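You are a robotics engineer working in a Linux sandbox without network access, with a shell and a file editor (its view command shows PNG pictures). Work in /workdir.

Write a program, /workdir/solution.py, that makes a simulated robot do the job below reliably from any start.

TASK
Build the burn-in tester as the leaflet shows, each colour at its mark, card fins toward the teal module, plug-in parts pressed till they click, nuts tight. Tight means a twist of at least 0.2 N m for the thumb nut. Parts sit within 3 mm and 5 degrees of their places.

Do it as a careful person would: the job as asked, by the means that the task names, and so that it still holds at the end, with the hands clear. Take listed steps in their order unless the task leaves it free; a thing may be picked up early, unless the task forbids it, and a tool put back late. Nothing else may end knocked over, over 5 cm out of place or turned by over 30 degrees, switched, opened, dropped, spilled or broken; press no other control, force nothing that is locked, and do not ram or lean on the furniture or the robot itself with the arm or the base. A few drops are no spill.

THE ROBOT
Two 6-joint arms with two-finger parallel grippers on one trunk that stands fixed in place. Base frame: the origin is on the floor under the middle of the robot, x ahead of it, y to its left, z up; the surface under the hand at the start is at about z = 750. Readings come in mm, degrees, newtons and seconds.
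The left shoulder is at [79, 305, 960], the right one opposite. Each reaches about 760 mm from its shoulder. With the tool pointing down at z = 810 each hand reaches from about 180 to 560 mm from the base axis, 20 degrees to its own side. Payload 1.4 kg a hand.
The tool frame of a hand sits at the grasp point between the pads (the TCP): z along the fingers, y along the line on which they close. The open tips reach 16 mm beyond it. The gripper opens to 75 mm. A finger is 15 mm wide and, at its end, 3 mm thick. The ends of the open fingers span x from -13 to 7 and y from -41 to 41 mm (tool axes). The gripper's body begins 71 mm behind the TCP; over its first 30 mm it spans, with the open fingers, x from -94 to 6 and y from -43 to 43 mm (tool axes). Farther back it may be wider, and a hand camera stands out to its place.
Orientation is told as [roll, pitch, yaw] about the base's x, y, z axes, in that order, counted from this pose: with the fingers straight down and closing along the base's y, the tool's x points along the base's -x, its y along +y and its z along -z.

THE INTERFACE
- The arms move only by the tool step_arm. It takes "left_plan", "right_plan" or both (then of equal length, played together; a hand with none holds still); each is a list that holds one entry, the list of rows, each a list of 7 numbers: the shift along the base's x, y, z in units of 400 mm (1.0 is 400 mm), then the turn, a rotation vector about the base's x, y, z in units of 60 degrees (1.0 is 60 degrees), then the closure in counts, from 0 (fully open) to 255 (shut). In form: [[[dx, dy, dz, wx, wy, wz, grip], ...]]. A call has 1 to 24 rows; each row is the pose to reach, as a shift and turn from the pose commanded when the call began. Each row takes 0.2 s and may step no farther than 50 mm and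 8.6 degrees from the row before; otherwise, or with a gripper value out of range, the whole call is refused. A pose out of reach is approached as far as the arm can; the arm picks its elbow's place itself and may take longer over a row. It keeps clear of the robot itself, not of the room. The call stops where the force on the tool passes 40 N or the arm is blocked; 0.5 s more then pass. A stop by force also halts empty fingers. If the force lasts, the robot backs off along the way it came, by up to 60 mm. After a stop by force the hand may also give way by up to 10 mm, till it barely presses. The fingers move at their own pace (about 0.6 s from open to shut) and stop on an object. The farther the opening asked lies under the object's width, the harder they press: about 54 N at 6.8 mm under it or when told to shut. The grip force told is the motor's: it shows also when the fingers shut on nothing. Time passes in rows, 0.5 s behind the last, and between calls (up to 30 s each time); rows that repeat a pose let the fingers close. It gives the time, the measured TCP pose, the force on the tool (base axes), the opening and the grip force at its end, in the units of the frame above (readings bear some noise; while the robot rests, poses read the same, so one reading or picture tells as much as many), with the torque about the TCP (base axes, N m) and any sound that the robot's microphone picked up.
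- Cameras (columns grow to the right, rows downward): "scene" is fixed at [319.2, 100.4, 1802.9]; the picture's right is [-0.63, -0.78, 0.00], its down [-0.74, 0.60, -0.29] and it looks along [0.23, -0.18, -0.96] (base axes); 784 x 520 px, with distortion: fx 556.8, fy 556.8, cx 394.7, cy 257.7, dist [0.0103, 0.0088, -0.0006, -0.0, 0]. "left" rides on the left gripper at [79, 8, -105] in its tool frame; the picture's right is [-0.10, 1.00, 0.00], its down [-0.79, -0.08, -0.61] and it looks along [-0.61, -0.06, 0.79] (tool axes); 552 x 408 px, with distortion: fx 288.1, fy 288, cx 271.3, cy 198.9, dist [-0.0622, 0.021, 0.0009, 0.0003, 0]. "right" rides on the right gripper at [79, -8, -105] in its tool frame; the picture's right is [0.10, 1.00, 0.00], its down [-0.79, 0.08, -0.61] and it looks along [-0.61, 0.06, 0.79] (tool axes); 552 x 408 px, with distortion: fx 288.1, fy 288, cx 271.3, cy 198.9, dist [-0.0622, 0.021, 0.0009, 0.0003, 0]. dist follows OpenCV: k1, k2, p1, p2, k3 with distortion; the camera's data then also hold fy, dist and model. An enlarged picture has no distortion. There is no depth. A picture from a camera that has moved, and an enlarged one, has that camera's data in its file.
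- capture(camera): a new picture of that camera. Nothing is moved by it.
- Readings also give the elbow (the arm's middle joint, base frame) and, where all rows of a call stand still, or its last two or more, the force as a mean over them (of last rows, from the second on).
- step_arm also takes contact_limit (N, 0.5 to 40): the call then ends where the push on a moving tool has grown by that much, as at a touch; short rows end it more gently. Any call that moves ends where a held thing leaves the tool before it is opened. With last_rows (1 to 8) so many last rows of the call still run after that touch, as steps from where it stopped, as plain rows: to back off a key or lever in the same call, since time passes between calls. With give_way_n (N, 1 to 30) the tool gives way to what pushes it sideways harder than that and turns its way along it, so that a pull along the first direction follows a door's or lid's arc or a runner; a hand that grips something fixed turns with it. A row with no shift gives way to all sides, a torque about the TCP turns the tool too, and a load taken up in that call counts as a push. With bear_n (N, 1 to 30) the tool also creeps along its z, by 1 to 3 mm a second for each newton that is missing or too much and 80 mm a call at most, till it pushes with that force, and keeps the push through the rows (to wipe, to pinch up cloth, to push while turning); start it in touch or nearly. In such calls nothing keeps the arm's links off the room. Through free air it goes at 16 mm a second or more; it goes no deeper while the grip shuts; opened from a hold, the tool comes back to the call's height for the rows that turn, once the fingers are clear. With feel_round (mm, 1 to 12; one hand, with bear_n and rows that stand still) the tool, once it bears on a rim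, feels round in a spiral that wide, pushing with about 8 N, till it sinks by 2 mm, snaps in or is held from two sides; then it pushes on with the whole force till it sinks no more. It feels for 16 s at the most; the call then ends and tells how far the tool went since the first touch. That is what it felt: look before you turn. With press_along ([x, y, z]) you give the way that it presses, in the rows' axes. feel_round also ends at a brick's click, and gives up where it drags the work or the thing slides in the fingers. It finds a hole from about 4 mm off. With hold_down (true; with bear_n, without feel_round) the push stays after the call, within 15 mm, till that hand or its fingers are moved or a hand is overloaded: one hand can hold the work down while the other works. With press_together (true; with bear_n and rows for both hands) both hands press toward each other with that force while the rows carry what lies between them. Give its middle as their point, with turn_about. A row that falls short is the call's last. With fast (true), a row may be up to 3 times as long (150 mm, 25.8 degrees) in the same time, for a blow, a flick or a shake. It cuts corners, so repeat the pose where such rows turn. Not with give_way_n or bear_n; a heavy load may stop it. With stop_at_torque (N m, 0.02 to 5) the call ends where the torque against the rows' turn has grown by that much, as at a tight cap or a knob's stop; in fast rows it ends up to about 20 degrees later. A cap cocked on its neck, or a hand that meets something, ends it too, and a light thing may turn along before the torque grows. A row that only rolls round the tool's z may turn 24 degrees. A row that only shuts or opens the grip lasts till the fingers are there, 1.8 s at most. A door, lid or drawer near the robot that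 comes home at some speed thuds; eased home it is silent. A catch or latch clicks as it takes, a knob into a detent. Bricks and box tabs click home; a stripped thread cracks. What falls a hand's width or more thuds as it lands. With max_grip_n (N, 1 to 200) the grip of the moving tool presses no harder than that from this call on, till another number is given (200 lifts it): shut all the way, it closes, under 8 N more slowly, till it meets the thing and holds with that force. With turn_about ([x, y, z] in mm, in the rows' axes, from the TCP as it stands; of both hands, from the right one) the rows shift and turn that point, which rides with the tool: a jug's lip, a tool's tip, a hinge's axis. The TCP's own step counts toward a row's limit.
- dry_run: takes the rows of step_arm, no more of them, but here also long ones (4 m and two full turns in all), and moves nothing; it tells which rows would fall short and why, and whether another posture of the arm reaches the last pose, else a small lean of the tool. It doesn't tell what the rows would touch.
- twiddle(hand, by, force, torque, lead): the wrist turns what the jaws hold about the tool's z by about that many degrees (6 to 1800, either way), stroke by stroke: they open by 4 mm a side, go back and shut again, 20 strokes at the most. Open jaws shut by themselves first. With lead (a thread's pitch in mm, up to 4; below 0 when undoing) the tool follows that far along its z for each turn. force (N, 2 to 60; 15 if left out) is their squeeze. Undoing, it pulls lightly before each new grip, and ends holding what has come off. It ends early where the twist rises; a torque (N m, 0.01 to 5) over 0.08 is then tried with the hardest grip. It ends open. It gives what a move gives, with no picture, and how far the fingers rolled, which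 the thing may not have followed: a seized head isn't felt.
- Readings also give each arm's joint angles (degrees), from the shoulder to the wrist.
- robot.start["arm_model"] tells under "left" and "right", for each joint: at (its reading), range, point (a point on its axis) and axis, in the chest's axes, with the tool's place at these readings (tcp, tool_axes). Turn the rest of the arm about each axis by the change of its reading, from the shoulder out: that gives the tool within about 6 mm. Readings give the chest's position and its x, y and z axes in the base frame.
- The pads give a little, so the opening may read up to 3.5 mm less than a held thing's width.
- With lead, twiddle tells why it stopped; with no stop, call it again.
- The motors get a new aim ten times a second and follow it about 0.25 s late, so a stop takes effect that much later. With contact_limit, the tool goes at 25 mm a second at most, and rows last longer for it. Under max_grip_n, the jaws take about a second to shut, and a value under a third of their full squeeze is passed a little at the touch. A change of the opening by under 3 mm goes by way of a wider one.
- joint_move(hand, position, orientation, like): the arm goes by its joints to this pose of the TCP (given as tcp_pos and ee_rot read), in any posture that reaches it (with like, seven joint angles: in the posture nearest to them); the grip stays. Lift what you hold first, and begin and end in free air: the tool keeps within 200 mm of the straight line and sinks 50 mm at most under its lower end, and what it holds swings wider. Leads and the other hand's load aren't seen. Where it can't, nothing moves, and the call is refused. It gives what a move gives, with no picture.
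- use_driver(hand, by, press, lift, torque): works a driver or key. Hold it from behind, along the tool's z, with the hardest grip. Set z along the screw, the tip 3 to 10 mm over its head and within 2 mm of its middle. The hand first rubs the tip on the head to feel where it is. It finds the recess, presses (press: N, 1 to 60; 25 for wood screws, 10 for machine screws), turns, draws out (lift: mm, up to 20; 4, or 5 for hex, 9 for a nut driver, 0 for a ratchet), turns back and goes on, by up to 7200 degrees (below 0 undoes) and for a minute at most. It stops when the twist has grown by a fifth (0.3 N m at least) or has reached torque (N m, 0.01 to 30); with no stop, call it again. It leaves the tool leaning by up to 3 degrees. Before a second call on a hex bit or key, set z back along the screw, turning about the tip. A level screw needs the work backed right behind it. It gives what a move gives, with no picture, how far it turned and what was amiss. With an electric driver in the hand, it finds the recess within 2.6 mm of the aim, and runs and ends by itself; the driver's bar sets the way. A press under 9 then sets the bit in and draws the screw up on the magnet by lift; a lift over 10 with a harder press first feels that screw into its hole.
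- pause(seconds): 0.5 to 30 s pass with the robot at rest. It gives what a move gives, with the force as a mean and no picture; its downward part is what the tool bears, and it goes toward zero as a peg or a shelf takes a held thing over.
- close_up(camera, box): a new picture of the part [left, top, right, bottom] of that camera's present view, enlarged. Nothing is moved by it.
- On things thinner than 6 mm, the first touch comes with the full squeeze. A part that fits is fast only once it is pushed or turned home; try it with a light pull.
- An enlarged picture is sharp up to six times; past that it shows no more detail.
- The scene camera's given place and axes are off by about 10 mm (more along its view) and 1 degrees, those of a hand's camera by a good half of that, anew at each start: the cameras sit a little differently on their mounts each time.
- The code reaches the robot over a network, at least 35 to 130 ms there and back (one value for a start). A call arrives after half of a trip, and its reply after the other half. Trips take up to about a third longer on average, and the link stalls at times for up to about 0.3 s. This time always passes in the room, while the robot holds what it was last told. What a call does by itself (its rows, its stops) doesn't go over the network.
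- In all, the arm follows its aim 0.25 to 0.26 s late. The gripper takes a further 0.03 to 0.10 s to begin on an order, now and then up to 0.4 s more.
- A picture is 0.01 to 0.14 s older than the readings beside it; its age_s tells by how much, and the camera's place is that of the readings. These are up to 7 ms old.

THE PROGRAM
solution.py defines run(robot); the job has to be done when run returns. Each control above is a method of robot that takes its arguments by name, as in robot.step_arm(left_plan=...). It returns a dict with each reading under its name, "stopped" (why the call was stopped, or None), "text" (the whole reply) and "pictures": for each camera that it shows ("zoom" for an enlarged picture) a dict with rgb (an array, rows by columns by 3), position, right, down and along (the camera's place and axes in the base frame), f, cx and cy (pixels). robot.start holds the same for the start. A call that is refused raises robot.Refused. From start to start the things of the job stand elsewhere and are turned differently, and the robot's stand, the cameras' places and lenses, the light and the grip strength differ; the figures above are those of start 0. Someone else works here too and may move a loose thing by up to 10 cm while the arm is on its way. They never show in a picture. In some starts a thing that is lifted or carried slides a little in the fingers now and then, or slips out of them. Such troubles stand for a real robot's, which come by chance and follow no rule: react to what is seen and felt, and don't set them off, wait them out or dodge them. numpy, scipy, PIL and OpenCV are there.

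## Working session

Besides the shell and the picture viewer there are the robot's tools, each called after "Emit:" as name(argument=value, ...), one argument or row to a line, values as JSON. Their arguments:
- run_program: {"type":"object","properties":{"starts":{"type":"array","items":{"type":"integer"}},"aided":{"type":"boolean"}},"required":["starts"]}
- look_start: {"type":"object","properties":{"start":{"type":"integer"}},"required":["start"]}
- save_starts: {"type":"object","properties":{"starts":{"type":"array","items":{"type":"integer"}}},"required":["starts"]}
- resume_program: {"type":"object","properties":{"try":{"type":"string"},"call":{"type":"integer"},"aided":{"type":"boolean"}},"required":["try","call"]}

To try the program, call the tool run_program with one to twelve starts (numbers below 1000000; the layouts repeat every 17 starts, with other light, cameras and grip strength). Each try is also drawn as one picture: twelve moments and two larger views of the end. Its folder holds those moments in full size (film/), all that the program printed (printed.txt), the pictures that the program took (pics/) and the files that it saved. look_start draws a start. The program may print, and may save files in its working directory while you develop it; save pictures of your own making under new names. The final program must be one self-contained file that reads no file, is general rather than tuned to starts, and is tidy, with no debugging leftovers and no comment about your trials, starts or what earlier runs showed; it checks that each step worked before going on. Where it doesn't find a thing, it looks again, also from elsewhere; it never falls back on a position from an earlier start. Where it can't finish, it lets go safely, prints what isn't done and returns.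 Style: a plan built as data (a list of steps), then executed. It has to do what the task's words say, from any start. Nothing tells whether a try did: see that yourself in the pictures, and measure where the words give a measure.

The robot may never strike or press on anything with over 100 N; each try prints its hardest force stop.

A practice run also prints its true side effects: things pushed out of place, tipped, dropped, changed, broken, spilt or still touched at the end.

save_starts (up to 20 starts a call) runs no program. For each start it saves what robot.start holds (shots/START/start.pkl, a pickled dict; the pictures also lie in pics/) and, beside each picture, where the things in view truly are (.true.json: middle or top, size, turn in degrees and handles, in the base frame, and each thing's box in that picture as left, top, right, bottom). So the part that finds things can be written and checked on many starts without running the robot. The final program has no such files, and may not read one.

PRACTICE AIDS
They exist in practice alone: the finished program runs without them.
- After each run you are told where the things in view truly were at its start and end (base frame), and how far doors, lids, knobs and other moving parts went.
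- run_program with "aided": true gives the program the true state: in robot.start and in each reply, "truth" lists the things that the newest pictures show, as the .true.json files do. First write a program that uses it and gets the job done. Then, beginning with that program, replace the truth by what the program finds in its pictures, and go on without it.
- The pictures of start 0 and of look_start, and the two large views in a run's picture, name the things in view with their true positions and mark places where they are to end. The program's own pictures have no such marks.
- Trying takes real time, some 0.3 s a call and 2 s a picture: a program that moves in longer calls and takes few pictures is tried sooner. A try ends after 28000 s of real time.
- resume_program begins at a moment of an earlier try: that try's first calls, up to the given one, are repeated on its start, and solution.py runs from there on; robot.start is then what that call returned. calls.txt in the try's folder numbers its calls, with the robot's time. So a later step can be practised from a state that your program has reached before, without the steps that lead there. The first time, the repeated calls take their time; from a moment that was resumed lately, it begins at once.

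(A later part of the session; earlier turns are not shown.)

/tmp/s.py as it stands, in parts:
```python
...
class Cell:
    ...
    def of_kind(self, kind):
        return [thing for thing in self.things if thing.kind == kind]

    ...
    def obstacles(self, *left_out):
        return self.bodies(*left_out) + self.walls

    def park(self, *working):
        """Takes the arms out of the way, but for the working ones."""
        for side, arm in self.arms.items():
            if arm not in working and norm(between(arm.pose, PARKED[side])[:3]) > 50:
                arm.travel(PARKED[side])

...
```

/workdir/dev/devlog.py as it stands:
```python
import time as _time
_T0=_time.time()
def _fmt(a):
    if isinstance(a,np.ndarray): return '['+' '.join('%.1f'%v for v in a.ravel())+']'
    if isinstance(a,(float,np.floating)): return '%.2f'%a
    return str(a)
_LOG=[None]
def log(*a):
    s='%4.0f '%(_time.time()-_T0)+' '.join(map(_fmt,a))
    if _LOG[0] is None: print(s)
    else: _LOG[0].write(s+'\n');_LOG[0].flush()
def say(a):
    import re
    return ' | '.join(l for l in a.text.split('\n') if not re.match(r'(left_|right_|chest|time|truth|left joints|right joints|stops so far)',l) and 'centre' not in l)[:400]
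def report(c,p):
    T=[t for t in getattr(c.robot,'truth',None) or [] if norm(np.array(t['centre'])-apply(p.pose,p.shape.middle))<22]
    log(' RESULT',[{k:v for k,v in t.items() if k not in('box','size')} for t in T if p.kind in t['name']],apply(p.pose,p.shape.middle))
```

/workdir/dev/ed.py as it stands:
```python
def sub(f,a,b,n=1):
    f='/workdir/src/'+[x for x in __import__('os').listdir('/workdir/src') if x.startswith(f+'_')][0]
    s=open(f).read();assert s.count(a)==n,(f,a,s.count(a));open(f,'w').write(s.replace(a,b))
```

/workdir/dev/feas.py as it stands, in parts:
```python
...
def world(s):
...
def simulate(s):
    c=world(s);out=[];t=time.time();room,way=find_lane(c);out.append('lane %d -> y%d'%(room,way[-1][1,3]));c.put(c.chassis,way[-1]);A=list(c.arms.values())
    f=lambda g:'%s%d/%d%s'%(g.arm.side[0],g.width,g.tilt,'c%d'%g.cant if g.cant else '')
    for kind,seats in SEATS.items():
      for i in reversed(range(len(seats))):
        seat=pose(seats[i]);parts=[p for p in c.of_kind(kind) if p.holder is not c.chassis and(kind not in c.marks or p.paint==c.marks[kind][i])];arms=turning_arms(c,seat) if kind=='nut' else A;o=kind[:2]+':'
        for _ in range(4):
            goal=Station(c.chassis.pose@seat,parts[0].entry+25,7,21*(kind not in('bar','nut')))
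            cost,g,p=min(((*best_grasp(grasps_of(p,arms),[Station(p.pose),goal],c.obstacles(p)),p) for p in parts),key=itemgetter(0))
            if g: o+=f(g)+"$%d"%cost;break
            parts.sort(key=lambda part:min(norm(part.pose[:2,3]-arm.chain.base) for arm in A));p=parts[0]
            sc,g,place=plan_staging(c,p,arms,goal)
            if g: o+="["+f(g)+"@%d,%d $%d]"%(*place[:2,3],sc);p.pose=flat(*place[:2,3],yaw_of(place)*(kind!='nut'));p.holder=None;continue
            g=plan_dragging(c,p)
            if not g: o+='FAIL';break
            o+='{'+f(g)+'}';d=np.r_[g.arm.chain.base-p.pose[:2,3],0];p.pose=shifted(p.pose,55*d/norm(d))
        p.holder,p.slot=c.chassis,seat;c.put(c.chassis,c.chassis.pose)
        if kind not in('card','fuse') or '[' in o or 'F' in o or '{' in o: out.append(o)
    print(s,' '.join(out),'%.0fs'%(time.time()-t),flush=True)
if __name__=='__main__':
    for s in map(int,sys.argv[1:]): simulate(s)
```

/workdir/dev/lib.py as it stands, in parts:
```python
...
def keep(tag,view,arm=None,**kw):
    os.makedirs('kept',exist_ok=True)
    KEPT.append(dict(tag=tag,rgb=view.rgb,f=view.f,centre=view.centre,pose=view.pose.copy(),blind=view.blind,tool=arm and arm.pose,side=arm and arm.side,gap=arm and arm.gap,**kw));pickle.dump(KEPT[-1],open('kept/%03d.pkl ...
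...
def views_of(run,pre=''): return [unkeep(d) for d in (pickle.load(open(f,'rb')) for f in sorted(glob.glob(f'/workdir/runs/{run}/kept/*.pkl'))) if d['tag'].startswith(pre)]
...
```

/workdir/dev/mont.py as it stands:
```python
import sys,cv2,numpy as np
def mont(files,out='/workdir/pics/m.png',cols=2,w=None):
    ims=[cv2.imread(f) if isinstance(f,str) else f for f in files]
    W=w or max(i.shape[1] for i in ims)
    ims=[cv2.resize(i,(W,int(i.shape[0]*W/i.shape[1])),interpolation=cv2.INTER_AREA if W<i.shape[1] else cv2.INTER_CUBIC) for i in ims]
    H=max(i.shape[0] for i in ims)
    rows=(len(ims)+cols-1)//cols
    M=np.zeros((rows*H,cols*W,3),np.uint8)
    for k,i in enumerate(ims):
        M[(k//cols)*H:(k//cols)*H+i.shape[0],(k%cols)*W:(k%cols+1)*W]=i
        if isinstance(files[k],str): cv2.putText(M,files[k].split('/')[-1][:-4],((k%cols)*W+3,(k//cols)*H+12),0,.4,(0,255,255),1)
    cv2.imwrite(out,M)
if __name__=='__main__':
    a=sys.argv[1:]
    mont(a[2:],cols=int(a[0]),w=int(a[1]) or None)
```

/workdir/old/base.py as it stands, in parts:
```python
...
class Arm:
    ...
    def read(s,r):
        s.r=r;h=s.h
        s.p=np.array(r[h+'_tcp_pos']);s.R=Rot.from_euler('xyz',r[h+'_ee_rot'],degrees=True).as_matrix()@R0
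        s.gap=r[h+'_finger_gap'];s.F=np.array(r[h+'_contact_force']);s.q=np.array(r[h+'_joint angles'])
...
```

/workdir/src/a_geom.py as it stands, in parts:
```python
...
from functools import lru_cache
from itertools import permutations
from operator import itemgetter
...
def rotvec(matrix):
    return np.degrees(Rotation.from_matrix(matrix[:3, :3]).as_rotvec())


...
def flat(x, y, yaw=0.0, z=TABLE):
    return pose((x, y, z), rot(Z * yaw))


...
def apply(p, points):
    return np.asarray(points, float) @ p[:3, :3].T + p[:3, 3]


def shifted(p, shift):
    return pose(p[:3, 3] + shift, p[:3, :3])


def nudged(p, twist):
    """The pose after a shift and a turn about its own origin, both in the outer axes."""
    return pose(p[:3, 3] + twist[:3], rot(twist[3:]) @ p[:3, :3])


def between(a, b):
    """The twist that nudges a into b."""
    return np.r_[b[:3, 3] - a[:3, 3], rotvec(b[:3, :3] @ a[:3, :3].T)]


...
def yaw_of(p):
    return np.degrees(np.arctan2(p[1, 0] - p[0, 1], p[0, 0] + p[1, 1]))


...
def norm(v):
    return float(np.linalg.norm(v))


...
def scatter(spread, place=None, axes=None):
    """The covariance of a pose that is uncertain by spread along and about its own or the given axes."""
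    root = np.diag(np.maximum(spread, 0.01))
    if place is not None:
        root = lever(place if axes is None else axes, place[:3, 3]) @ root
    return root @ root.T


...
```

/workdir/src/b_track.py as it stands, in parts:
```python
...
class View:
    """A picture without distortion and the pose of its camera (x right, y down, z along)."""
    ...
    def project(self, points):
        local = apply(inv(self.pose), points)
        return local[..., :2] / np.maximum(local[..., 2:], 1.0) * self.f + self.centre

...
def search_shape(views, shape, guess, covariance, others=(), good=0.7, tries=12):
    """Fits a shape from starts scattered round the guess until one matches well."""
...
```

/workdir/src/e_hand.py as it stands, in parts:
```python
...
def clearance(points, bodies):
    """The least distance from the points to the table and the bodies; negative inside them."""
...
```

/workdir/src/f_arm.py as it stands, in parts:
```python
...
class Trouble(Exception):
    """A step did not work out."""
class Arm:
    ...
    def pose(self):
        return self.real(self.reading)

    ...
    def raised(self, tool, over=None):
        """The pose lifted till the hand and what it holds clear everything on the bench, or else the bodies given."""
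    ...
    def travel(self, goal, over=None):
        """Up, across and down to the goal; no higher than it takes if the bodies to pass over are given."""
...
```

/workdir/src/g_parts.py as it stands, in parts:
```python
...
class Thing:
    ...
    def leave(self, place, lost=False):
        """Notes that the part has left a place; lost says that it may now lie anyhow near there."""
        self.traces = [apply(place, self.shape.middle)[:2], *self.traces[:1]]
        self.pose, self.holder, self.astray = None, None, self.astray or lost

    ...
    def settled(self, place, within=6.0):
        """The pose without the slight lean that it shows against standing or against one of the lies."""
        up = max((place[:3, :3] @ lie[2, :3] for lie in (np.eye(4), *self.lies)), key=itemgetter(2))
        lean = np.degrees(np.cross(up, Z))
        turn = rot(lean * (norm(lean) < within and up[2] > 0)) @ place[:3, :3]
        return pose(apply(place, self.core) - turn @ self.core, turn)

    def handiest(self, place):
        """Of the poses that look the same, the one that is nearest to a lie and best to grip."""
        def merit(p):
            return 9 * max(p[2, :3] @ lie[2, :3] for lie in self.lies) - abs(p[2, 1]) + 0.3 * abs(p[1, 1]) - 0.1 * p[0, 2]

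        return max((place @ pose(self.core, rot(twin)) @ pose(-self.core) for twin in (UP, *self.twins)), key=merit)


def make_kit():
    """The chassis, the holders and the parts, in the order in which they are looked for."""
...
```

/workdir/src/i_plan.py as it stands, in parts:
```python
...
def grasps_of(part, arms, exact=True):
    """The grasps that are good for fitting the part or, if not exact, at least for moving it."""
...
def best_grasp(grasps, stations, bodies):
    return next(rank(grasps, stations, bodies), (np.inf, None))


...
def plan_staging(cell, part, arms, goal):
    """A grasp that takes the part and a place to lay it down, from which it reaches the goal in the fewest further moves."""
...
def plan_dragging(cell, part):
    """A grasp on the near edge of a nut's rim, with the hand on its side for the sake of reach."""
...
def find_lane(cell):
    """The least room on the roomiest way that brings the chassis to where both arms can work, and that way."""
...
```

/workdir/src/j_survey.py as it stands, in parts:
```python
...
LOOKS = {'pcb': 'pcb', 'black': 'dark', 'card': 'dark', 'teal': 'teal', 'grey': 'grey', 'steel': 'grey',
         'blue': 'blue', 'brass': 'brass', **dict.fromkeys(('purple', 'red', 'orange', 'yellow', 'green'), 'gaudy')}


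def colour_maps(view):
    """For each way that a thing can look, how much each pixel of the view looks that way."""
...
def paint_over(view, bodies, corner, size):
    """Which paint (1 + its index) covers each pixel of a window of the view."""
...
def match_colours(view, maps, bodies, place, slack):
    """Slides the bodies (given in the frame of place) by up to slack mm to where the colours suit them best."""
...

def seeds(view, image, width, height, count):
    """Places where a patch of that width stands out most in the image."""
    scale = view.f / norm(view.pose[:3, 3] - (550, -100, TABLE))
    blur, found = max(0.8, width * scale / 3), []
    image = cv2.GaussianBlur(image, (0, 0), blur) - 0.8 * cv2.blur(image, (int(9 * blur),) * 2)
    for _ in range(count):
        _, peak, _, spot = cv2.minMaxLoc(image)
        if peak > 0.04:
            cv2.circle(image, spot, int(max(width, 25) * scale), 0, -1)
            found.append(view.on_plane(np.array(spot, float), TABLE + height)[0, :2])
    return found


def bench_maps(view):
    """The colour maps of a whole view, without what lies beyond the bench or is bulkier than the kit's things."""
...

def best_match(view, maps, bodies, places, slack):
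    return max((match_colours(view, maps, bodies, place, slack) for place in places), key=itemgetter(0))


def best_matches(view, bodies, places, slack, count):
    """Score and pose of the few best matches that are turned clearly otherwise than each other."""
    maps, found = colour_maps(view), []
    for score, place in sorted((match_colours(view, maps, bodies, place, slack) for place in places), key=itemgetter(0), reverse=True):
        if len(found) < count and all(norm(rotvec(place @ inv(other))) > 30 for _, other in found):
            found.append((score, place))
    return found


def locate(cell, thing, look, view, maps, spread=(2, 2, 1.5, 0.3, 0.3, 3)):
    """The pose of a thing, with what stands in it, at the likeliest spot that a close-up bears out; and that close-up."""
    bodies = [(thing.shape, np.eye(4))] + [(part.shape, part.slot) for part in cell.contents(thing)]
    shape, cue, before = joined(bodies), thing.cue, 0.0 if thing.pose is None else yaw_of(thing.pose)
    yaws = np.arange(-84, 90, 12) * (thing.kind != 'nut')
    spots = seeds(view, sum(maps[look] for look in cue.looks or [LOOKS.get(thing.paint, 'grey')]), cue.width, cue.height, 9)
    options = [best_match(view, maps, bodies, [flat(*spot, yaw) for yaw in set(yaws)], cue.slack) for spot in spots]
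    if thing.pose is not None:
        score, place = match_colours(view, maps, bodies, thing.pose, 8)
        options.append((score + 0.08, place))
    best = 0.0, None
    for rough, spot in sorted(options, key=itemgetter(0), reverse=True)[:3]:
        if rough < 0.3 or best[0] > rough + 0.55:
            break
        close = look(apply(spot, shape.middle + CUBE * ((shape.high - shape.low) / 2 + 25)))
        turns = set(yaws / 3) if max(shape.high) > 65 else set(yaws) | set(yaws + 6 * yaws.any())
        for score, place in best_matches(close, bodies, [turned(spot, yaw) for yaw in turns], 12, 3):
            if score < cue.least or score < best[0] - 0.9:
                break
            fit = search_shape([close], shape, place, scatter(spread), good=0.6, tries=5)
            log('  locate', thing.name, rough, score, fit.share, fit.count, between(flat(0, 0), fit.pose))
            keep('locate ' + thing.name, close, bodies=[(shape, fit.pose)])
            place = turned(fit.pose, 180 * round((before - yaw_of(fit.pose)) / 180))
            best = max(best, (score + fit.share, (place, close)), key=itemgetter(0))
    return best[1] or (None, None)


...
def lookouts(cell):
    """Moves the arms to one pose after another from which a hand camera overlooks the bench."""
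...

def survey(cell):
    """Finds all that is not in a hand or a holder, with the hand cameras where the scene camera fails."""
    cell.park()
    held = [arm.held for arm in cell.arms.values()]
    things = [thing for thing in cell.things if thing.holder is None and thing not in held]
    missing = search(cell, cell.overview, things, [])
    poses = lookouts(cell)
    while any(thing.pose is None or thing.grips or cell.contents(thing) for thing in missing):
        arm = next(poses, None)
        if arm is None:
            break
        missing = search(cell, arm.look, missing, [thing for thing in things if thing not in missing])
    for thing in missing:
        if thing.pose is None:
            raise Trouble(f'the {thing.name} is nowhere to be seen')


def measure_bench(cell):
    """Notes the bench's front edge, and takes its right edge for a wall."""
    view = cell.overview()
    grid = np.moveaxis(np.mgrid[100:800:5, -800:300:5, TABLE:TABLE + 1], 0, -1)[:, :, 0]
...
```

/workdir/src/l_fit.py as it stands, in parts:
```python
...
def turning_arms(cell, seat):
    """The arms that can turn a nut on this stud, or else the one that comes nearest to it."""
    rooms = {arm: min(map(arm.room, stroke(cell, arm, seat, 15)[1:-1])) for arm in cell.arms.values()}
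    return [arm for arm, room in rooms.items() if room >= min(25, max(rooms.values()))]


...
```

```bash
cd /workdir; cat > dev/e.py <<'E'
from ed import sub
sub('j','''def best_matches(view, bodies, places, slack, count):
    """Score and pose of the few best matches that are turned clearly otherwise than each other."""
    maps, found = colour_maps(view), []
''','''def best_matches(view, maps, bodies, places, slack, count=1):
    """Score and pose of the few best matches that are turned clearly otherwise than each other."""
    found = []
''')
sub('j','''def best_match(view, maps, bodies, places, slack):
    return max((match_colours(view, maps, bodies, place, slack) for place in places), key=itemgetter(0))


''','')
sub('j',"best_match(view, maps, bodies, [flat(*spot, yaw) for yaw in set(yaws)], cue.slack) for","best_matches(view, maps, bodies, [flat(*spot, yaw) for yaw in set(yaws)], cue.slack)[0] for")
sub('j',"best_matches(close, bodies,","best_matches(close, colour_maps(close), bodies,")
sub('j',"    spots = seeds(view, sum(maps[look] for look in cue.looks or [LOOKS.get(thing.paint, 'grey')]), cue.width, cue.height, 9)\n    options","    spots = seeds(view, maps, thing, 9)\n    options")
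sub('j','''def seeds(view, image, width, height, count):
    """Places where a patch of that width stands out most in the image."""
    scale = view.f / norm(view.pose[:3, 3] - (550, -100, TABLE))
    blur, found = max(0.8, width * scale / 3), []
''','''def seeds(view, maps, thing, count):
    """Places where a patch like the thing stands out most."""
    looks, width, height = thing.cue[:3]
    scale = view.f / norm(view.pose[:3, 3] - (550, -100, TABLE))
    blur, found = max(0.8, width * scale / 3), []
    image = sum(maps[look] for look in looks or [LOOKS.get(thing.paint, 'grey')])
''')
sub('j','''def survey(cell):''','''def unexplained(view, maps, bodies):
    """The colour maps, damped wherever the bodies account for a look."""
    canvas = paint_over(view, bodies, (0, 0), view.size)
    rim = np.ones((3 + 2 * int(view.f / norm(view.pose[:3, 3] - (450, 0, TABLE))),) * 2, np.uint8)
    for look, image in maps.items():
        own = np.isin(canvas, [1 + k for k, paint in enumerate(PAINTS) if look in (LOOKS.get(paint), *MISTAKEN.get(paint, ()))])
        image[cv2.dilate(own.astype(np.uint8), rim) > 0] *= 0.35
    return maps


def likely_spots(cell, part, look):
    """Where a fallen part seems to lie in one camera's view, the likeliest spot first."""
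    view, known, bodies = look(), cell.bodies(part), [(part.shape, np.eye(4))]
    maps, reach = unexplained(view, bench_maps(view), known), norm(part.shape.high - part.shape.low) / 2
    keep('whole for ' + part.name, view, others=known)

    def matched(view, maps, spot, step, slack):
        places = [flat(*spot, yaw, TABLE + 5) @ lie for lie in part.lies for yaw in range(0, 360, step)]
        score, place = best_matches(view, maps, bodies, places, slack)[0]
        middle = apply(place, part.shape.middle)
        return score - min(0.2, min(norm(middle[:2] - trace) for trace in part.traces) / 1500), middle

    options = [matched(view, maps, spot, 20, reach) for spot in seeds(view, maps, part, 8) + part.traces]
    found = []
    for _, spot in sorted(options, key=itemgetter(0), reverse=True):
        if len(found) < 4 and all(norm(spot - other) > reach for _, other in found):
            close = look(spot + CUBE * (reach + 60, reach + 60, 0))
            found.append(matched(close, unexplained(close, colour_maps(close), known), spot[:2], 12, 15))
    log(' spots', part.name, *[x for option in found for x in option])
    return [spot for score, spot in sorted(found, key=itemgetter(0), reverse=True) if score > 0.1]


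def crossing(views, points):
    """The point nearest to the lines from each view's camera through its point, and how far it is from them."""
    eyes = [view.pose[:3, 3] for view in views]
    across = [np.eye(3) - np.outer(point - eye, point - eye) / norm(point - eye) ** 2 for eye, point in zip(eyes, points)]
    middle = np.linalg.solve(sum(across) + 1e-3 * np.eye(3), sum((a + 1e-3 * np.eye(3) / 2) @ point for a, point in zip(across, points)))
    return middle, sum(norm(a @ (middle - point)) for a, point in zip(across, points))


def match_anyhow(part, views, spot, known):
    """How well a part that lies anyhow near the spot matches two views, and its pose."""
    shape, reach = part.shape, norm(part.shape.high - part.shape.low) / 2
    maps = [unexplained(view, colour_maps(view), known) for view in views]

    def matched(turn, spot, slack):
        place = pose(spot, turn) @ pose(-shape.middle)
        scores, places = zip(*(match_colours(view, m, [(shape, np.eye(4))], place, slack) for view, m in zip(views, maps)))
        middle, miss = crossing(views, [apply(place, shape.middle) for place in places])
        return sum(scores) - miss / (4 * reach), turn, middle

    turns = [rot(Z * yaw) @ lie[:3, :3] for lie in part.lies for yaw in range(0, 360, 10)]
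    turns += list(Rotation.random(400, random_state=0).as_matrix())
    spot = max((matched(turn, spot, 30) for turn in turns[::9]), key=itemgetter(0))[2]
    leaders, rng = [], np.random.default_rng(0)
    for option in sorted((matched(turn, spot, 5 + reach / 3) for turn in turns), key=itemgetter(0), reverse=True):
        turn = part.handiest(pose(turn=option[1]))
        if all(norm(rotvec(turn @ inv(other))) > 25 for other, _ in leaders):
            leaders.append((turn, option))
        if len(leaders) == 6:
            break
    best = 0.0, None
    for _, option in leaders:
        for spread in np.geomspace(10, 2, 40):
            option = max(option, matched(rot(rng.normal(0, spread, 3)) @ option[1], option[2], 4), key=itemgetter(0))
        score, place = option[0], pose(option[2], option[1]) @ pose(-shape.middle)
        covariance = scatter((2, 2, 2, 4, 4, 4), place, place @ pose(shape.middle))
        fits = [search_shape([view], shape, place, covariance, known, tries=4) for view in views]
        twist = between(fits[0].pose, fits[1].pose)
        place = nudged(fits[0].pose, twist / 2)
        merit = score + fits[0].share + fits[1].share - norm(twist[3:]) / 50
        log('  anyhow', part.name, merit, score, fits[0].share, fits[1].share, twist, between(flat(0, 0), place))
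        best = max(best, (merit, place), key=itemgetter(0))
    return best


def examine(cell, part, spot):
    """Looks at a spot from two sides with the nearer hand; gives how well a fallen part matches there, and its pose."""
    arm, views = min(cell.arms.values(), key=lambda arm: norm(spot[:2] - arm.chain.base)), []
    dx, dy = spot[:2] - arm.chain.base
    cell.park(arm)
    arm.opening = OPEN
    for side in (-45, 45):
        turn = aim(np.degrees(np.arctan2(dy, dx)) + side, np.clip((np.hypot(dx, dy) - 420) / 6, 0, 45))
        arm.travel(arm.raised(pose(spot, turn) @ pose(-Z * 140)))
        views.append(arm.look(spot + CUBE * (20 + norm(part.shape.high - part.shape.low)) * (1, 1, 0.3), 6))
        keep('examine ' + part.name, views[-1], arm, spot=spot, others=cell.bodies(part), truth=getattr(cell.robot, 'truth', None))
    return match_anyhow(part, views, spot, cell.bodies(part))


def recover(cell, part):
    """Finds a part that has fallen or been upset, however it lies."""
    part.leave(part.pose if part.pose is not None else flat(*part.traces[0]), lost=True)
    for look in chain([cell.overview], (arm.look for arm in lookouts(cell))):
        best = max((examine(cell, part, spot) for spot in likely_spots(cell, part, look)[:1]), key=itemgetter(0), default=(0, None))
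        if best[0] > 1.2:
            part.pose = part.settled(part.handiest(best[1]))
            return
    raise Trouble(f'the {part.name} is nowhere to be seen')


def survey(cell):''')
sub('j',"""dict.fromkeys(('purple', 'red', 'orange', 'yellow', 'green'), 'gaudy')}
""","""dict.fromkeys(('purple', 'red', 'orange', 'yellow', 'green'), 'gaudy')}
MISTAKEN = {'navy': ('blue', 'dark', 'grey'), 'black': ('grey',), 'post': ('grey',), 'pcb': ('gaudy', 'teal'), 'teal': ('gaudy',),
            'yellow': ('brass',), 'orange': ('brass',), 'brass': ('gaudy',)}  # what else a paint may pass for
""")
sub('a','from itertools import permutations','from itertools import chain, permutations')
E
dev/py /workdir/dev/e.py
cat > dev/w3.py <<'E'
from h import *
import lib
lib.keep=lambda *a,**k:None
class Fake:
    def __init__(s,v): s.v=v
    def look(s,points=None):
        if points is None: return s.v
        w=s.v;size,px=w.size,w.project(points);low,high=np.clip(px.min(0),0,size),np.clip(px.max(0),0,size);half=size*np.clip(((high-low)/size).max(),1/6,1)/2;m=np.clip((low+high)/2,half,size-half)
        l,t=m-half;k=784/(2*half[0]);im=cv2.warpAffine(w.rgb,np.array([[k,0,(.5-l)*k-.5],[0,k,(.5-t)*k-.5]]),(784,520),flags=cv2.INTER_CUBIC)
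        p=w.pose;return View(dict(rgb=im,f=w.f*k,cx=(w.centre[0]+.5-l)*k-.5,cy=(w.centre[1]+.5-t)*k-.5,position=p[:3,3],right=p[:3,0],down=p[:3,1],along=p[:3,2]))
NAME={'fan':'fan','relay':'relay','teal module':'network','grey module':'power'}
_LOG[0]=open('/tmp/l.txt','w')
for s in map(int,sys.argv[1:]):
    prev=[];gone=[]
    for v in views_of('032_start%d'%s,'dropped'):
        d=v.d;part=next(t for t in make_kit() if t.name==d['name']);part.astray=True;part.traces=[d['at'][:2,3]]
        T=[t for t in d['truth'] if (NAME.get(d['name'],'#') in t['name'] or (d['kind'] in t['name'] and d['paint'] in t['name']))]
        K=[apply(p,sh.middle) for sh,p in d['others']]
        T=[t for t in T if min(norm(k-t['centre']) for k in K)>8 and all(norm(np.array(t['centre'])-g)>8 for g in gone)]
        class C: bodies=lambda *a:d['others']
        t0=time.time();sp=likely_spots(C,part,Fake(v).look)
        if T: gone.append(np.array(T[0]['centre']))
        print(s,d['name'],T and (T[0]['centre'],T[0]['tilt']),'from trace',T and round(norm(T[0]['centre'][:2]-part.traces[0])),'errs',[round(norm((x-T[0]['centre'])[:2])) if T else x.round() for x in sp],'%.0fs'%(time.time()-t0),flush=True)
E
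(dev/py /workdir/dev/w3.py 18 19 21 > /tmp/a.txt 2>&1 &) ; dev/py /workdir/dev/w3.py 22 25 28; sleep 10; cat /tmp/a.txt
```

```text
Traceback (most recent call last):
  File "/workdir/dev/w3.py", line 12, in <module>
    _LOG[0]=open('/tmp/l.txt','w')
    ^^^^
NameError: name '_LOG' is not definedTraceback (most recent call last):
  File "/workdir/dev/w3.py", line 12, in <module>
    _LOG[0]=open('/tmp/l.txt','w')
    ^^^^
NameError: name '_LOG' is not defined
```

```bash
cd /workdir; sed -i 's/^_LOG\[0\]/lib._LOG[0]/' dev/w3.py; (dev/py /workdir/dev/w3.py 18 19 21 > /tmp/a.txt 2>&1 &) ; dev/py /workdir/dev/w3.py 22 25 28; sleep 10; cat /tmp/a.txt
```

```text
22 fan ([533.0, 52.0, 757.0], 90) from trace 120 errs [14, 146, 145, 209] 2s
22 yellow card ([353.0, 61.0, 774.0], 100) from trace 80 errs [192, 14, 82, 290] 6s
22 purple fuse ([359.0, -258.0, 760.0], 114) from trace 67 errs [6, 28, 48, 64] 2s
22 relay ([556.0, -154.0, 760.0], 90) from trace 73 errs [9, 83, 65, 306] 4s
22 teal module ([552.0, -246.0, 765.0], 90) from trace 10 errs [12, 158, 284] 4s
22 fan ([610.0, 174.0, 784.0], 0) from trace 54 errs [147, 267, 28, 448] 2s
22 relay ([522.0, -163.0, 760.0], 90) from trace 92 errs [8, 98, 57] 4s
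22 grey module ([564.0, -283.0, 763.0], 0) from trace 18 errs [10, 280, 311, 385] 4s
22 white card ([397.0, 79.0, 775.0], 87) from trace 49 errs [152, 20, 415, 242] 3s
22 orange fuse ([371.0, -208.0, 754.0], 97) from trace 21 errs [6, 56, 90, 126] 3s
22 nut [] from trace [] errs [array([ 284., -371.,  762.]), array([ 756., -245.,  762.]), array([ 378., -198.,  768.]), array([614., 385., 768.])] 3s
25 fan ([642.0, 190.0, 784.0], 0) from trace 1 errs [7, 105, 171, 201] 2s
25 yellow card ([592.0, 74.0, 779.0], 144) from trace 145 errs [4, 110, 51, 131] 6s
25 purple fuse ([477.0, -317.0, 765.0], 45) from trace 71 errs [6, 399, 428, 78] 3s
25 relay ([577.0, -377.0, 760.0], 90) from trace 151 errs [8, 143, 120, 267] 5s
25 teal module ([467.0, -159.0, 780.0], 61) from trace 149 errs [13, 206, 167] 4s
25 nut [] from trace [] errs [array([ 733., -193.,  762.]), array([597., 345., 768.]), array([833., 346., 768.]), array([556.,  88., 768.])] 3s
25 fan ([625.0, 96.0, 785.0], 14) from trace 35 errs [61, 3, 103, 238] 3s
25 relay ([539.0, -481.0, 760.0], 90) from trace 37 errs [8, 115, 369] 4s
25 grey module ([590.0, -171.0, 763.0], 180) from trace 156 errs [3, 271, 105, 246] 5s
25 white card ([531.0, 95.0, 782.0], 180) from trace 39 errs [1, 263, 68, 133] 4s
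25 orange fuse ([400.0, -218.0, 753.0], 90) from trace 166 errs [2, 333, 363, 128] 3s
28 fan ([690.0, 225.0, 784.0], 0) from trace 240 errs [255, 121, 26, 370] 3s
28 yellow card ([409.0, 93.0, 769.0], 90) from trace 72 errs [212, 10, 107, 256] 6s
28 purple fuse ([468.0, -185.0, 753.0], 90) from trace 103 errs [12, 66, 99, 81] 3s
28 relay ([531.0, -164.0, 760.0], 90) from trace 67 errs [13, 83, 345] 3s
28 teal module ([470.0, -173.0, 763.0], 0) from trace 92 errs [11, 92, 199] 4s
28 nut [] from trace [] errs [array([ 725., -275.,  762.]), array([687., 327., 768.]), array([612., 329., 768.]), array([ 810., -342.,  768.])] 3s
28 fan ([643.0, 241.0, 760.0], 94) from trace 138 errs [256, 22, 136, 229] 2s
28 relay ([525.0, -338.0, 767.0], 0) from trace 61 errs [161, 18, 46] 3s
28 grey module ([605.0, -197.0, 765.0], 90) from trace 107 errs [19, 349, 409, 88] 5s
28 white card ([261.0, -37.0, 754.0], 84) from trace 125 errs [334, 370, 471, 427] 5s
28 orange fuse ([398.0, -182.0, 764.0], 0) from trace 98 errs [35, 158, 164, 53] 3s
28 nut [] from trace [] errs [array([ 360., -302.,  762.]), array([702., 326., 768.]), array([784., 324., 768.]), array([ 811., -345.,  768.])] 3s
18 fan ([570.0, 243.0, 794.0], 0) from trace 105 errs [471, 74, 37, 525] 2s
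18 yellow card ([430.0, 139.0, 786.0], 6) from trace 34 errs [458, 463, 145, 52] 4s
18 purple fuse ([376.0, -230.0, 759.0], 90) from trace 204 errs [352, 15, 165, 471] 2s
18 relay ([759.0, -113.0, 760.0], 90) from trace 315 errs [16, 278, 399] 3s
18 teal module ([563.0, -226.0, 763.0], 0) from trace 72 errs [15, 247, 99, 296] 4s
18 fan ([617.0, 252.0, 760.0], 94) from trace 247 errs [196, 391, 456, 8] 2s
18 relay ([782.0, -457.0, 760.0], 90) from trace 254 errs [19, 341, 224] 3s
18 grey module ([545.0, -178.0, 765.0], 90) from trace 121 errs [14, 235, 131, 430] 5s
18 white card ([433.0, 171.0, 786.0], 6) from trace 97 errs [167, 476, 461, 200] 4s
18 orange fuse ([404.0, -185.0, 764.0], 0) from trace 140 errs [303, 303, 65, 81] 2s
19 fan ([623.0, 234.0, 784.0], 0) from trace 40 errs [13, 552, 541, 286] 3s
19 yellow card ([400.0, 110.0, 769.0], 91) from trace 88 errs [17, 559, 115, 202] 7s
19 purple fuse ([562.0, -33.0, 759.0], 180) from trace 201 errs [10, 378, 274, 349] 3s
19 relay ([519.0, -375.0, 767.0], 0) from trace 7 errs [4, 73, 285, 359] 6s
19 teal module ([471.0, -223.0, 765.0], 90) from trace 99 errs [8, 92, 148, 345] 6s
19 nut [] from trace [] errs [array([ 735., -176.,  762.]), array([415.,  88., 768.]), array([ 678., -394.,  768.])] 3s
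19 fan ([499.0, 96.0, 765.0], 90) from trace 115 errs [13, 90, 109, 480] 3s
19 relay ([497.0, -296.0, 767.0], 0) from trace 52 errs [5, 86, 86, 279] 6s
19 grey module ([545.0, -320.0, 763.0], 0) from trace 17 errs [7, 410, 443] 7s
19 white card ([406.0, 169.0, 786.0], 5) from trace 37 errs [134, 71, 603, 389] 5s
19 orange fuse ([333.0, -42.0, 773.0], 90) from trace 24 errs [236, 10, 214, 474] 3s
19 nut [] from trace [] errs [array([ 351., -307.,  762.]), array([ 479., -193.,  768.]), array([ 678., -391.,  768.]), array([ 672., -463.,  768.])] 3s
21 fan ([605.0, 204.0, 779.0], 33) from trace 108 errs [25, 22, 153, 101] 2s
21 yellow card ([492.0, 141.0, 786.0], 6) from trace 105 errs [101, 14, 157, 121] 6s
21 purple fuse ([329.0, -109.0, 765.0], 90) from trace 72 errs [13, 176, 78] 3s
21 relay ([559.0, -166.0, 767.0], 0) from trace 89 errs [12, 63, 263] 3s
21 teal module ([550.0, -194.0, 765.0], 90) from trace 33 errs [11, 84, 274] 4s
21 nut [] from trace [] errs [array([496., 128., 768.]), array([ 710., -118.,  762.]), array([796., 393., 768.]), array([830., 393., 768.])] 3s
21 fan ([582.0, 202.0, 765.0], 76) from trace 43 errs [63, 101, 153] 2s
21 relay ([421.0, -353.0, 764.0], 90) from trace 160 errs [12, 224, 159] 3s
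21 grey module [] from trace [] errs [array([ 545., -174.,  768.]), array([556., 199., 770.]), array([481., -68., 770.]), array([ 799., -127.,  768.])] 5s
21 white card ([423.0, -12.0, 784.0], 92) from trace 49 errs [310, 255, 353, 187] 4s
21 orange fuse ([399.0, -179.0, 764.0], 0) from trace 140 errs [112, 104, 116, 68] 2s
21 nut [] from trace [] errs [array([ 419., -137.,  768.]), array([583., 393., 768.]), array([ 349., -128.,  768.]), array([803., 393., 768.])] 3s
```

```bash
cd /workdir; cat > dev/e.py <<'E'
from ed import sub
sub('j',"min(0.2, min(norm(middle[:2] - trace) for trace in part.traces) / 1500)","min(0.25, min(norm(middle[:2] - trace) for trace in part.traces) / 1000)")
sub('j','''    part.leave(part.pose if part.pose is not None else flat(*part.traces[0]), lost=True)
    for look in chain([cell.overview], (arm.look for arm in lookouts(cell))):
        best = max((examine(cell, part, spot) for spot in likely_spots(cell, part, look)[:1]), key=itemgetter(0), default=(0, None))
        if best[0] > 1.2:
            part.pose = part.settled(part.handiest(best[1]))
            return
    raise Trouble(f'the {part.name} is nowhere to be seen')
''','''    if part.pose is not None:
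        part.leave(part.pose, lost=True)
    look, poses, seen, best = cell.overview, lookouts(cell), [], (0.0, None)
    while look and best[0] < FAIR:
        for spot in likely_spots(cell, part, look)[:3]:
            if best[0] < SURE and all(norm(spot - other) > 15 for other in seen):
                best = max(best, examine(cell, part, spot), key=itemgetter(0))
                seen.append(spot)
        look = best[0] < FAIR and next((arm.look for arm in poses), None)
    if best[0] < FAIR:
        raise Trouble(f'the {part.name} is nowhere to be seen')
    part.pose, part.misses = part.settled(part.handiest(best[1])), 0
    log(' FOUND', part.name, best[0], apply(part.pose, part.shape.middle), part.pose[2, :3])
    cell.park()
''')
sub('j',"""# what else a paint may pass for
""","""# what else a paint may pass for
FAIR, SURE = 1.6, 2.2  # how well a fallen part has to match to count as found, and to end the search at once
""")
sub('a','from itertools import chain, permutations','from itertools import permutations')
sub('j','''    things = [thing for thing in cell.things if thing.holder is None and thing not in held]
''','''    fallen = [part for part in cell.things if (part.astray or part.misses > 1) and part.holder is not cell.chassis and part not in held]
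    things = [thing for thing in cell.things if thing.holder is None and thing not in held + fallen]
''')
sub('j','''            raise Trouble(f'the {thing.name} is nowhere to be seen')


def measure_bench''','''            raise Trouble(f'the {thing.name} is nowhere to be seen')
    for part in fallen:
        recover(cell, part)


def measure_bench''')
s=open('/workdir/dev/feas.py').read()
s=s.replace("sc,g,place=plan_staging(c,p,arms,goal)","sc=0;g,place=plan_staging(c,p,arms,goal)").replace("p.pose=flat(*place[:2,3],yaw_of(place)*(kind!='nut'));p.holder=None","p.pose=place;p.holder=None")
open('/workdir/dev/feas.py','w').write(s)
E
dev/py /workdir/dev/e.py
cat > dev/feas2.py <<'E'
from feas import *
f=lambda g:'%s%d/%d%s'%(g.arm.side[0],g.width,g.tilt,'c%d'%g.cant if g.cant else '')
def trial(s,kind,li,rng):
    c=world(s);c.put(c.chassis,find_lane(c)[1][-1]);A=list(c.arms.values());i=int(rng.integers(len(SEATS[kind])))
    for k,seats in SEATS.items():
        for j in reversed(range(len(seats))):
            p=[p for p in c.of_kind(k) if p.holder is not c.chassis and(k not in c.marks or p.paint==c.marks[k][j])][0];seat=pose(seats[j])
            if (k,j)==(kind,i): break
            p.holder,p.slot=c.chassis,seat;c.put(c.chassis,c.chassis.pose)
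        if k==kind: break
    o=p.pose[:2,3];p.holder=None;p.astray=True
    while True:
        spot=o+(c.chassis.pose[:2,3]-o)*rng.random()+rng.normal(0,40,2);p.pose=p.handiest(flat(*spot,rng.random()*360)@p.lies[li])
        if clearance(shifted(p.pose,Z*6)[:3,3]+p.shape.points@p.pose[:3,:3].T,c.obstacles(p))>5: break
    arms=turning_arms(c,seat) if kind=='nut' else A;t=time.time();o='%d %s lie%d at %d,%d y%d: '%(s,kind,li,*spot,np.degrees(np.arctan2(p.pose[1,1],p.pose[0,1])))
    for _ in range(6):
        goal=Station(c.chassis.pose@seat,p.entry+25,7,21*(kind not in('bar','nut')))
        cost,g=best_grasp(grasps_of(p,arms),[Station(p.pose),goal],c.obstacles(p))
        if g: o+=f(g)+"$%d"%cost;break
        g,place=plan_staging(c,p,arms,goal)
        if g: o+="["+f(g)+"@%d,%d up%s]"%(*place[:2,3],''.join('%d'%v for v in place[2,:3].round()));p.pose=place;continue
        g=kind=='nut' and plan_dragging(c,p)
        if not g: o+='FAIL';break
        o+='{'+f(g)+'}';d=np.r_[g.arm.chain.base-p.pose[:2,3],0];p.pose=shifted(p.pose,55*d/norm(d))
    else: o+='LOOP'
    print(o,'%.0fs'%(time.time()-t),flush=True)
if __name__=='__main__':
    rng=np.random.default_rng(int(sys.argv[1]))
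    for kind in sys.argv[3:]:
        for li in range(len(KINDS[kind].lies)):
            for _ in range(int(sys.argv[2])): trial(int(rng.integers(17)),kind,li,rng)
E
(timeout 550 dev/py /workdir/dev/feas2.py 0 3 module relay fuse > /tmp/a.txt 2>&1 &) ; timeout 550 dev/py /workdir/dev/feas2.py 0 4 bar nut fan card; cat /tmp/a.txt
```

```text
14 bar lie0 at 614,-287 y22: [r22/24@350,-340 up001]r22/0$10 3s
10 bar lie0 at 530,-178 y100: r22/12$22 0s
0 bar lie0 at 611,-230 y16: [r22/24@380,-340 up001]r22/0$10 3s
2 bar lie0 at 544,-106 y88: r22/12$25 0s
10 nut lie0 at 561,-81 y88: [r24/24@380,-310 up001]r24/0$6 6s
3 nut lie0 at 571,-211 y89: r24/0$8 0s
3 nut lie0 at 656,-218 y89: [r24/33@380,110 up001]l24/0$6 6s
7 nut lie0 at 537,-142 y89: r24/0$6 0s
3 nut lie1 at 735,-215 y2: {r10/0c-64}{r10/0c-64}[r24/66c10@383,-303 up-100][r24/52@380,-310 up001]r24/0$6 25s
2 nut lie1 at 635,-118 y-67: [r24/-38@350,-310 up001]r24/0$6 3s
12 nut lie1 at 628,-225 y134: [r24/122@436,-273 up-100][r24/52c10@440,-280 up001]r24/0$6 8s
13 nut lie1 at 508,-153 y-68: [r24/-88@381,-303 up-100][r24/52@380,-310 up001]r24/0$6 12s
7 nut lie2 at 625,-124 y90: [r24/-150@440,-310 up00-1][r24/144@438,-316 up-100][r24/52@320,170 up001]l24/0$6 18s
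10 nut lie2 at 595,-186 y89: [r24/-158@350,-310 up00-1][r24/-130@323,-316 up-100][r24/52c-10@380,-310 up001]r24/0$6 26s
13 nut lie2 at 513,-142 y-89: [r24/-178@380,-310 up00-1][r24/-130@321,-316 up-100][l24/-36@350,110 up001]r24/0$6 28s
13 nut lie2 at 583,-129 y90: [r24/-162@380,-310 up00-1][r24/144@316,-303 up-100][r24/52@380,-310 up001]r24/0$6 14s
16 fan lie0 at 504,-57 y83: r60/12$5 0s
0 fan lie0 at 605,85 y-130: [l60/32@350,110 up001]r60/12$0 4s
15 fan lie0 at 545,33 y59: l60/24$11 0s
4 fan lie0 at 576,126 y20: l60/30$15 0s
16 fan lie1 at 696,49 y-75: FAIL 3s
9 fan lie1 at 527,-6 y-98: [l60/-54@380,110 up001]l60/21$9 5s
4 fan lie1 at 563,201 y-88: [l60/-82@401,298 up-100][l60/62@380,170 up001]l60/24$6 10s
13 fan lie1 at 626,37 y-95: [l60/-52@320,110 up001]l60/24$12 5s
10 card lie0 at 386,79 y99: l47/58$70 1s
16 card lie0 at 371,128 y123: [l47/-102@380,321 up010]l47/60$32 3s
1 card lie0 at 540,112 y177: [l47/-84@358,319 up010]l47/60$36 4s
15 card lie0 at 556,-12 y-108: [r47/-68@377,155 up010]l47/60$32 5s
15 card lie1 at 536,42 y-51: [l47/110@402,162 up0-10]r47/-32$91 6s
0 card lie1 at 379,92 y92: [l47/-88@380,131 up0-10]r47/52$44 6s
0 card lie1 at 386,135 y-151: r47/-42$37 1s
0 card lie1 at 383,102 y48: [l47/-92@381,140 up0-10]r47/56$32 6s
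14 card lie2 at 563,159 y-4: [l47/-164@380,290 up00-1][l47/144@364,262 up010]l47/58$54 6s
7 card lie2 at 291,118 y142: [l47/-180@349,320 up00-1][l47/-128@365,377 up010]l47/58$36 8s
3 card lie2 at 409,134 y52: [l47/-180@380,289 up00-1][l47/144@371,320 up010]l47/60$32 7s
10 card lie2 at 435,144 y-147: [l47/-128@350,118 up010]l47/60$32 4s
14 module lie0 at 563,-221 y22: r30/21$6 0s
11 module lie0 at 558,-196 y134: r30/24$6 0s
0 module lie0 at 526,-154 y-80: r52/6$17 1s
6 module lie1 at 529,-102 y-148: [r52/114@320,127 up010]l52/54$30 15s
12 module lie1 at 507,-320 y-107: [r52/-84@302,113 up010]l52/54$30 17s
15 module lie1 at 510,-261 y161: [r52/90@386,-298 up010][r52/54@380,-310 up001]r30/21$6 15s
16 module lie2 at 564,-285 y71: [r30/104@383,-297 up-100][r30/49@380,140 up001]l30/24$6 22s
0 module lie2 at 530,-122 y12: [r30/54@350,140 up001]l30/24$6 13s
1 module lie2 at 552,-183 y-174: [r30/-102@449,-349 up-100]r30/-38$66 15s
7 module lie3 at 546,-144 y-104: [r52/144@560,-82 up010][l52/-38@350,320 up001]l30/24$6 26s
10 module lie3 at 516,-232 y-153: [r52/-130@326,188 up010]l52/50$82 16s
```

```bash
cd /workdir; cat > dev/e.py <<'E'
from ed import sub
sub('i',"""    if part.astray and not (exact and part.kind in ('bar', 'nut')):
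        tilts = range(-42, 61, 2) if exact or part.kind == 'bar' else range(-180, 180, 2)""","""    if part.astray and (part.loose or not exact):
        tilts = range(-42, 61, 2) if exact or part.kind == 'bar' else range(-180, 180, 2)""")
sub('i',"part.lies[:part.kind not in ('card', 'fuse')]","part.lies[:not part.loose]")
sub('k',"(0, 0, 0, 2, 1, 0) if thing.kind in ('card', 'fuse') else np.zeros(6)","np.multiply((0, 0, 0, 2, 1, 0), thing.loose)")
sub('g',"        self.core =","        self.loose = kind in ('card', 'fuse')  # it stands only in a slot, and has some play there\n        self.core =")
sub('k',"grasp = kind == 'nut' and plan_dragging","grasp = kind == 'nut' and parts[0].pose[2, 2] > 0.99 and plan_dragging")
E
dev/py /workdir/dev/e.py; sleep 200; tail -n +12 /tmp/a.txt
```

```text
13 module lie3 at 533,-251 y150: [r30/-178@380,-310 up00-1][r30/-180@380,-310 up00-1][r30/-180@380,-310 up00-1][r30/-180@380,-310 up00-1][r30/-180@380,-310 up00-1][r30/-180@380,-310 up00-1]LOOP 125s
8 relay lie0 at 531,-412 y150: r28/12$0 0s
11 relay lie0 at 473,-463 y76: r28/24$19 0s
1 relay lie0 at 609,-258 y-130: [r28/30@320,170 up001]l28/12$0 8s
15 relay lie1 at 524,-190 y44: [r21/-76@364,118 up010]l21/50$83 6s
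3 relay lie1 at 521,-254 y-155: [r21/104@304,105 up010]l21/56$30 4s
1 relay lie1 at 545,-195 y-95: [r21/-124@560,-26 up010]l21/50$78 5s
0 relay lie2 at 567,-318 y26: [r28/-112@391,-321 up-100][l28/-38@380,110 up001]l28/12$0 16s
9 relay lie2 at 493,-262 y-65: [r28/-42@350,-310 up001]r28/12$0 3s
1 relay lie2 at 452,-282 y-128: [r28/-42@440,-310 up001]r28/12$0 3s
12 relay lie3 at 477,-269 y171: [r21/-130@328,185 up010]l21/50$90 10s
3 relay lie3 at 687,-455 y84: [r28/-136@380,-310 up00-1][r21/-130@273,140 up010]l21/54$26 12s
10 relay lie3 at 514,-426 y-26: [r28/-180@380,-310 up00-1][l21/-128@275,71 up010]l21/50$75 13s
16 fuse lie0 at 402,-215 y161: FAIL 45s
4 fuse lie0 at 317,-265 y-128: FAIL 1s
10 fuse lie0 at 520,-255 y-59: FAIL 47s
14 fuse lie1 at 402,-272 y118: FAIL 1s
7 fuse lie1 at 322,-265 y171: FAIL 1s
5 fuse lie1 at 422,-261 y-75: FAIL 1s
```

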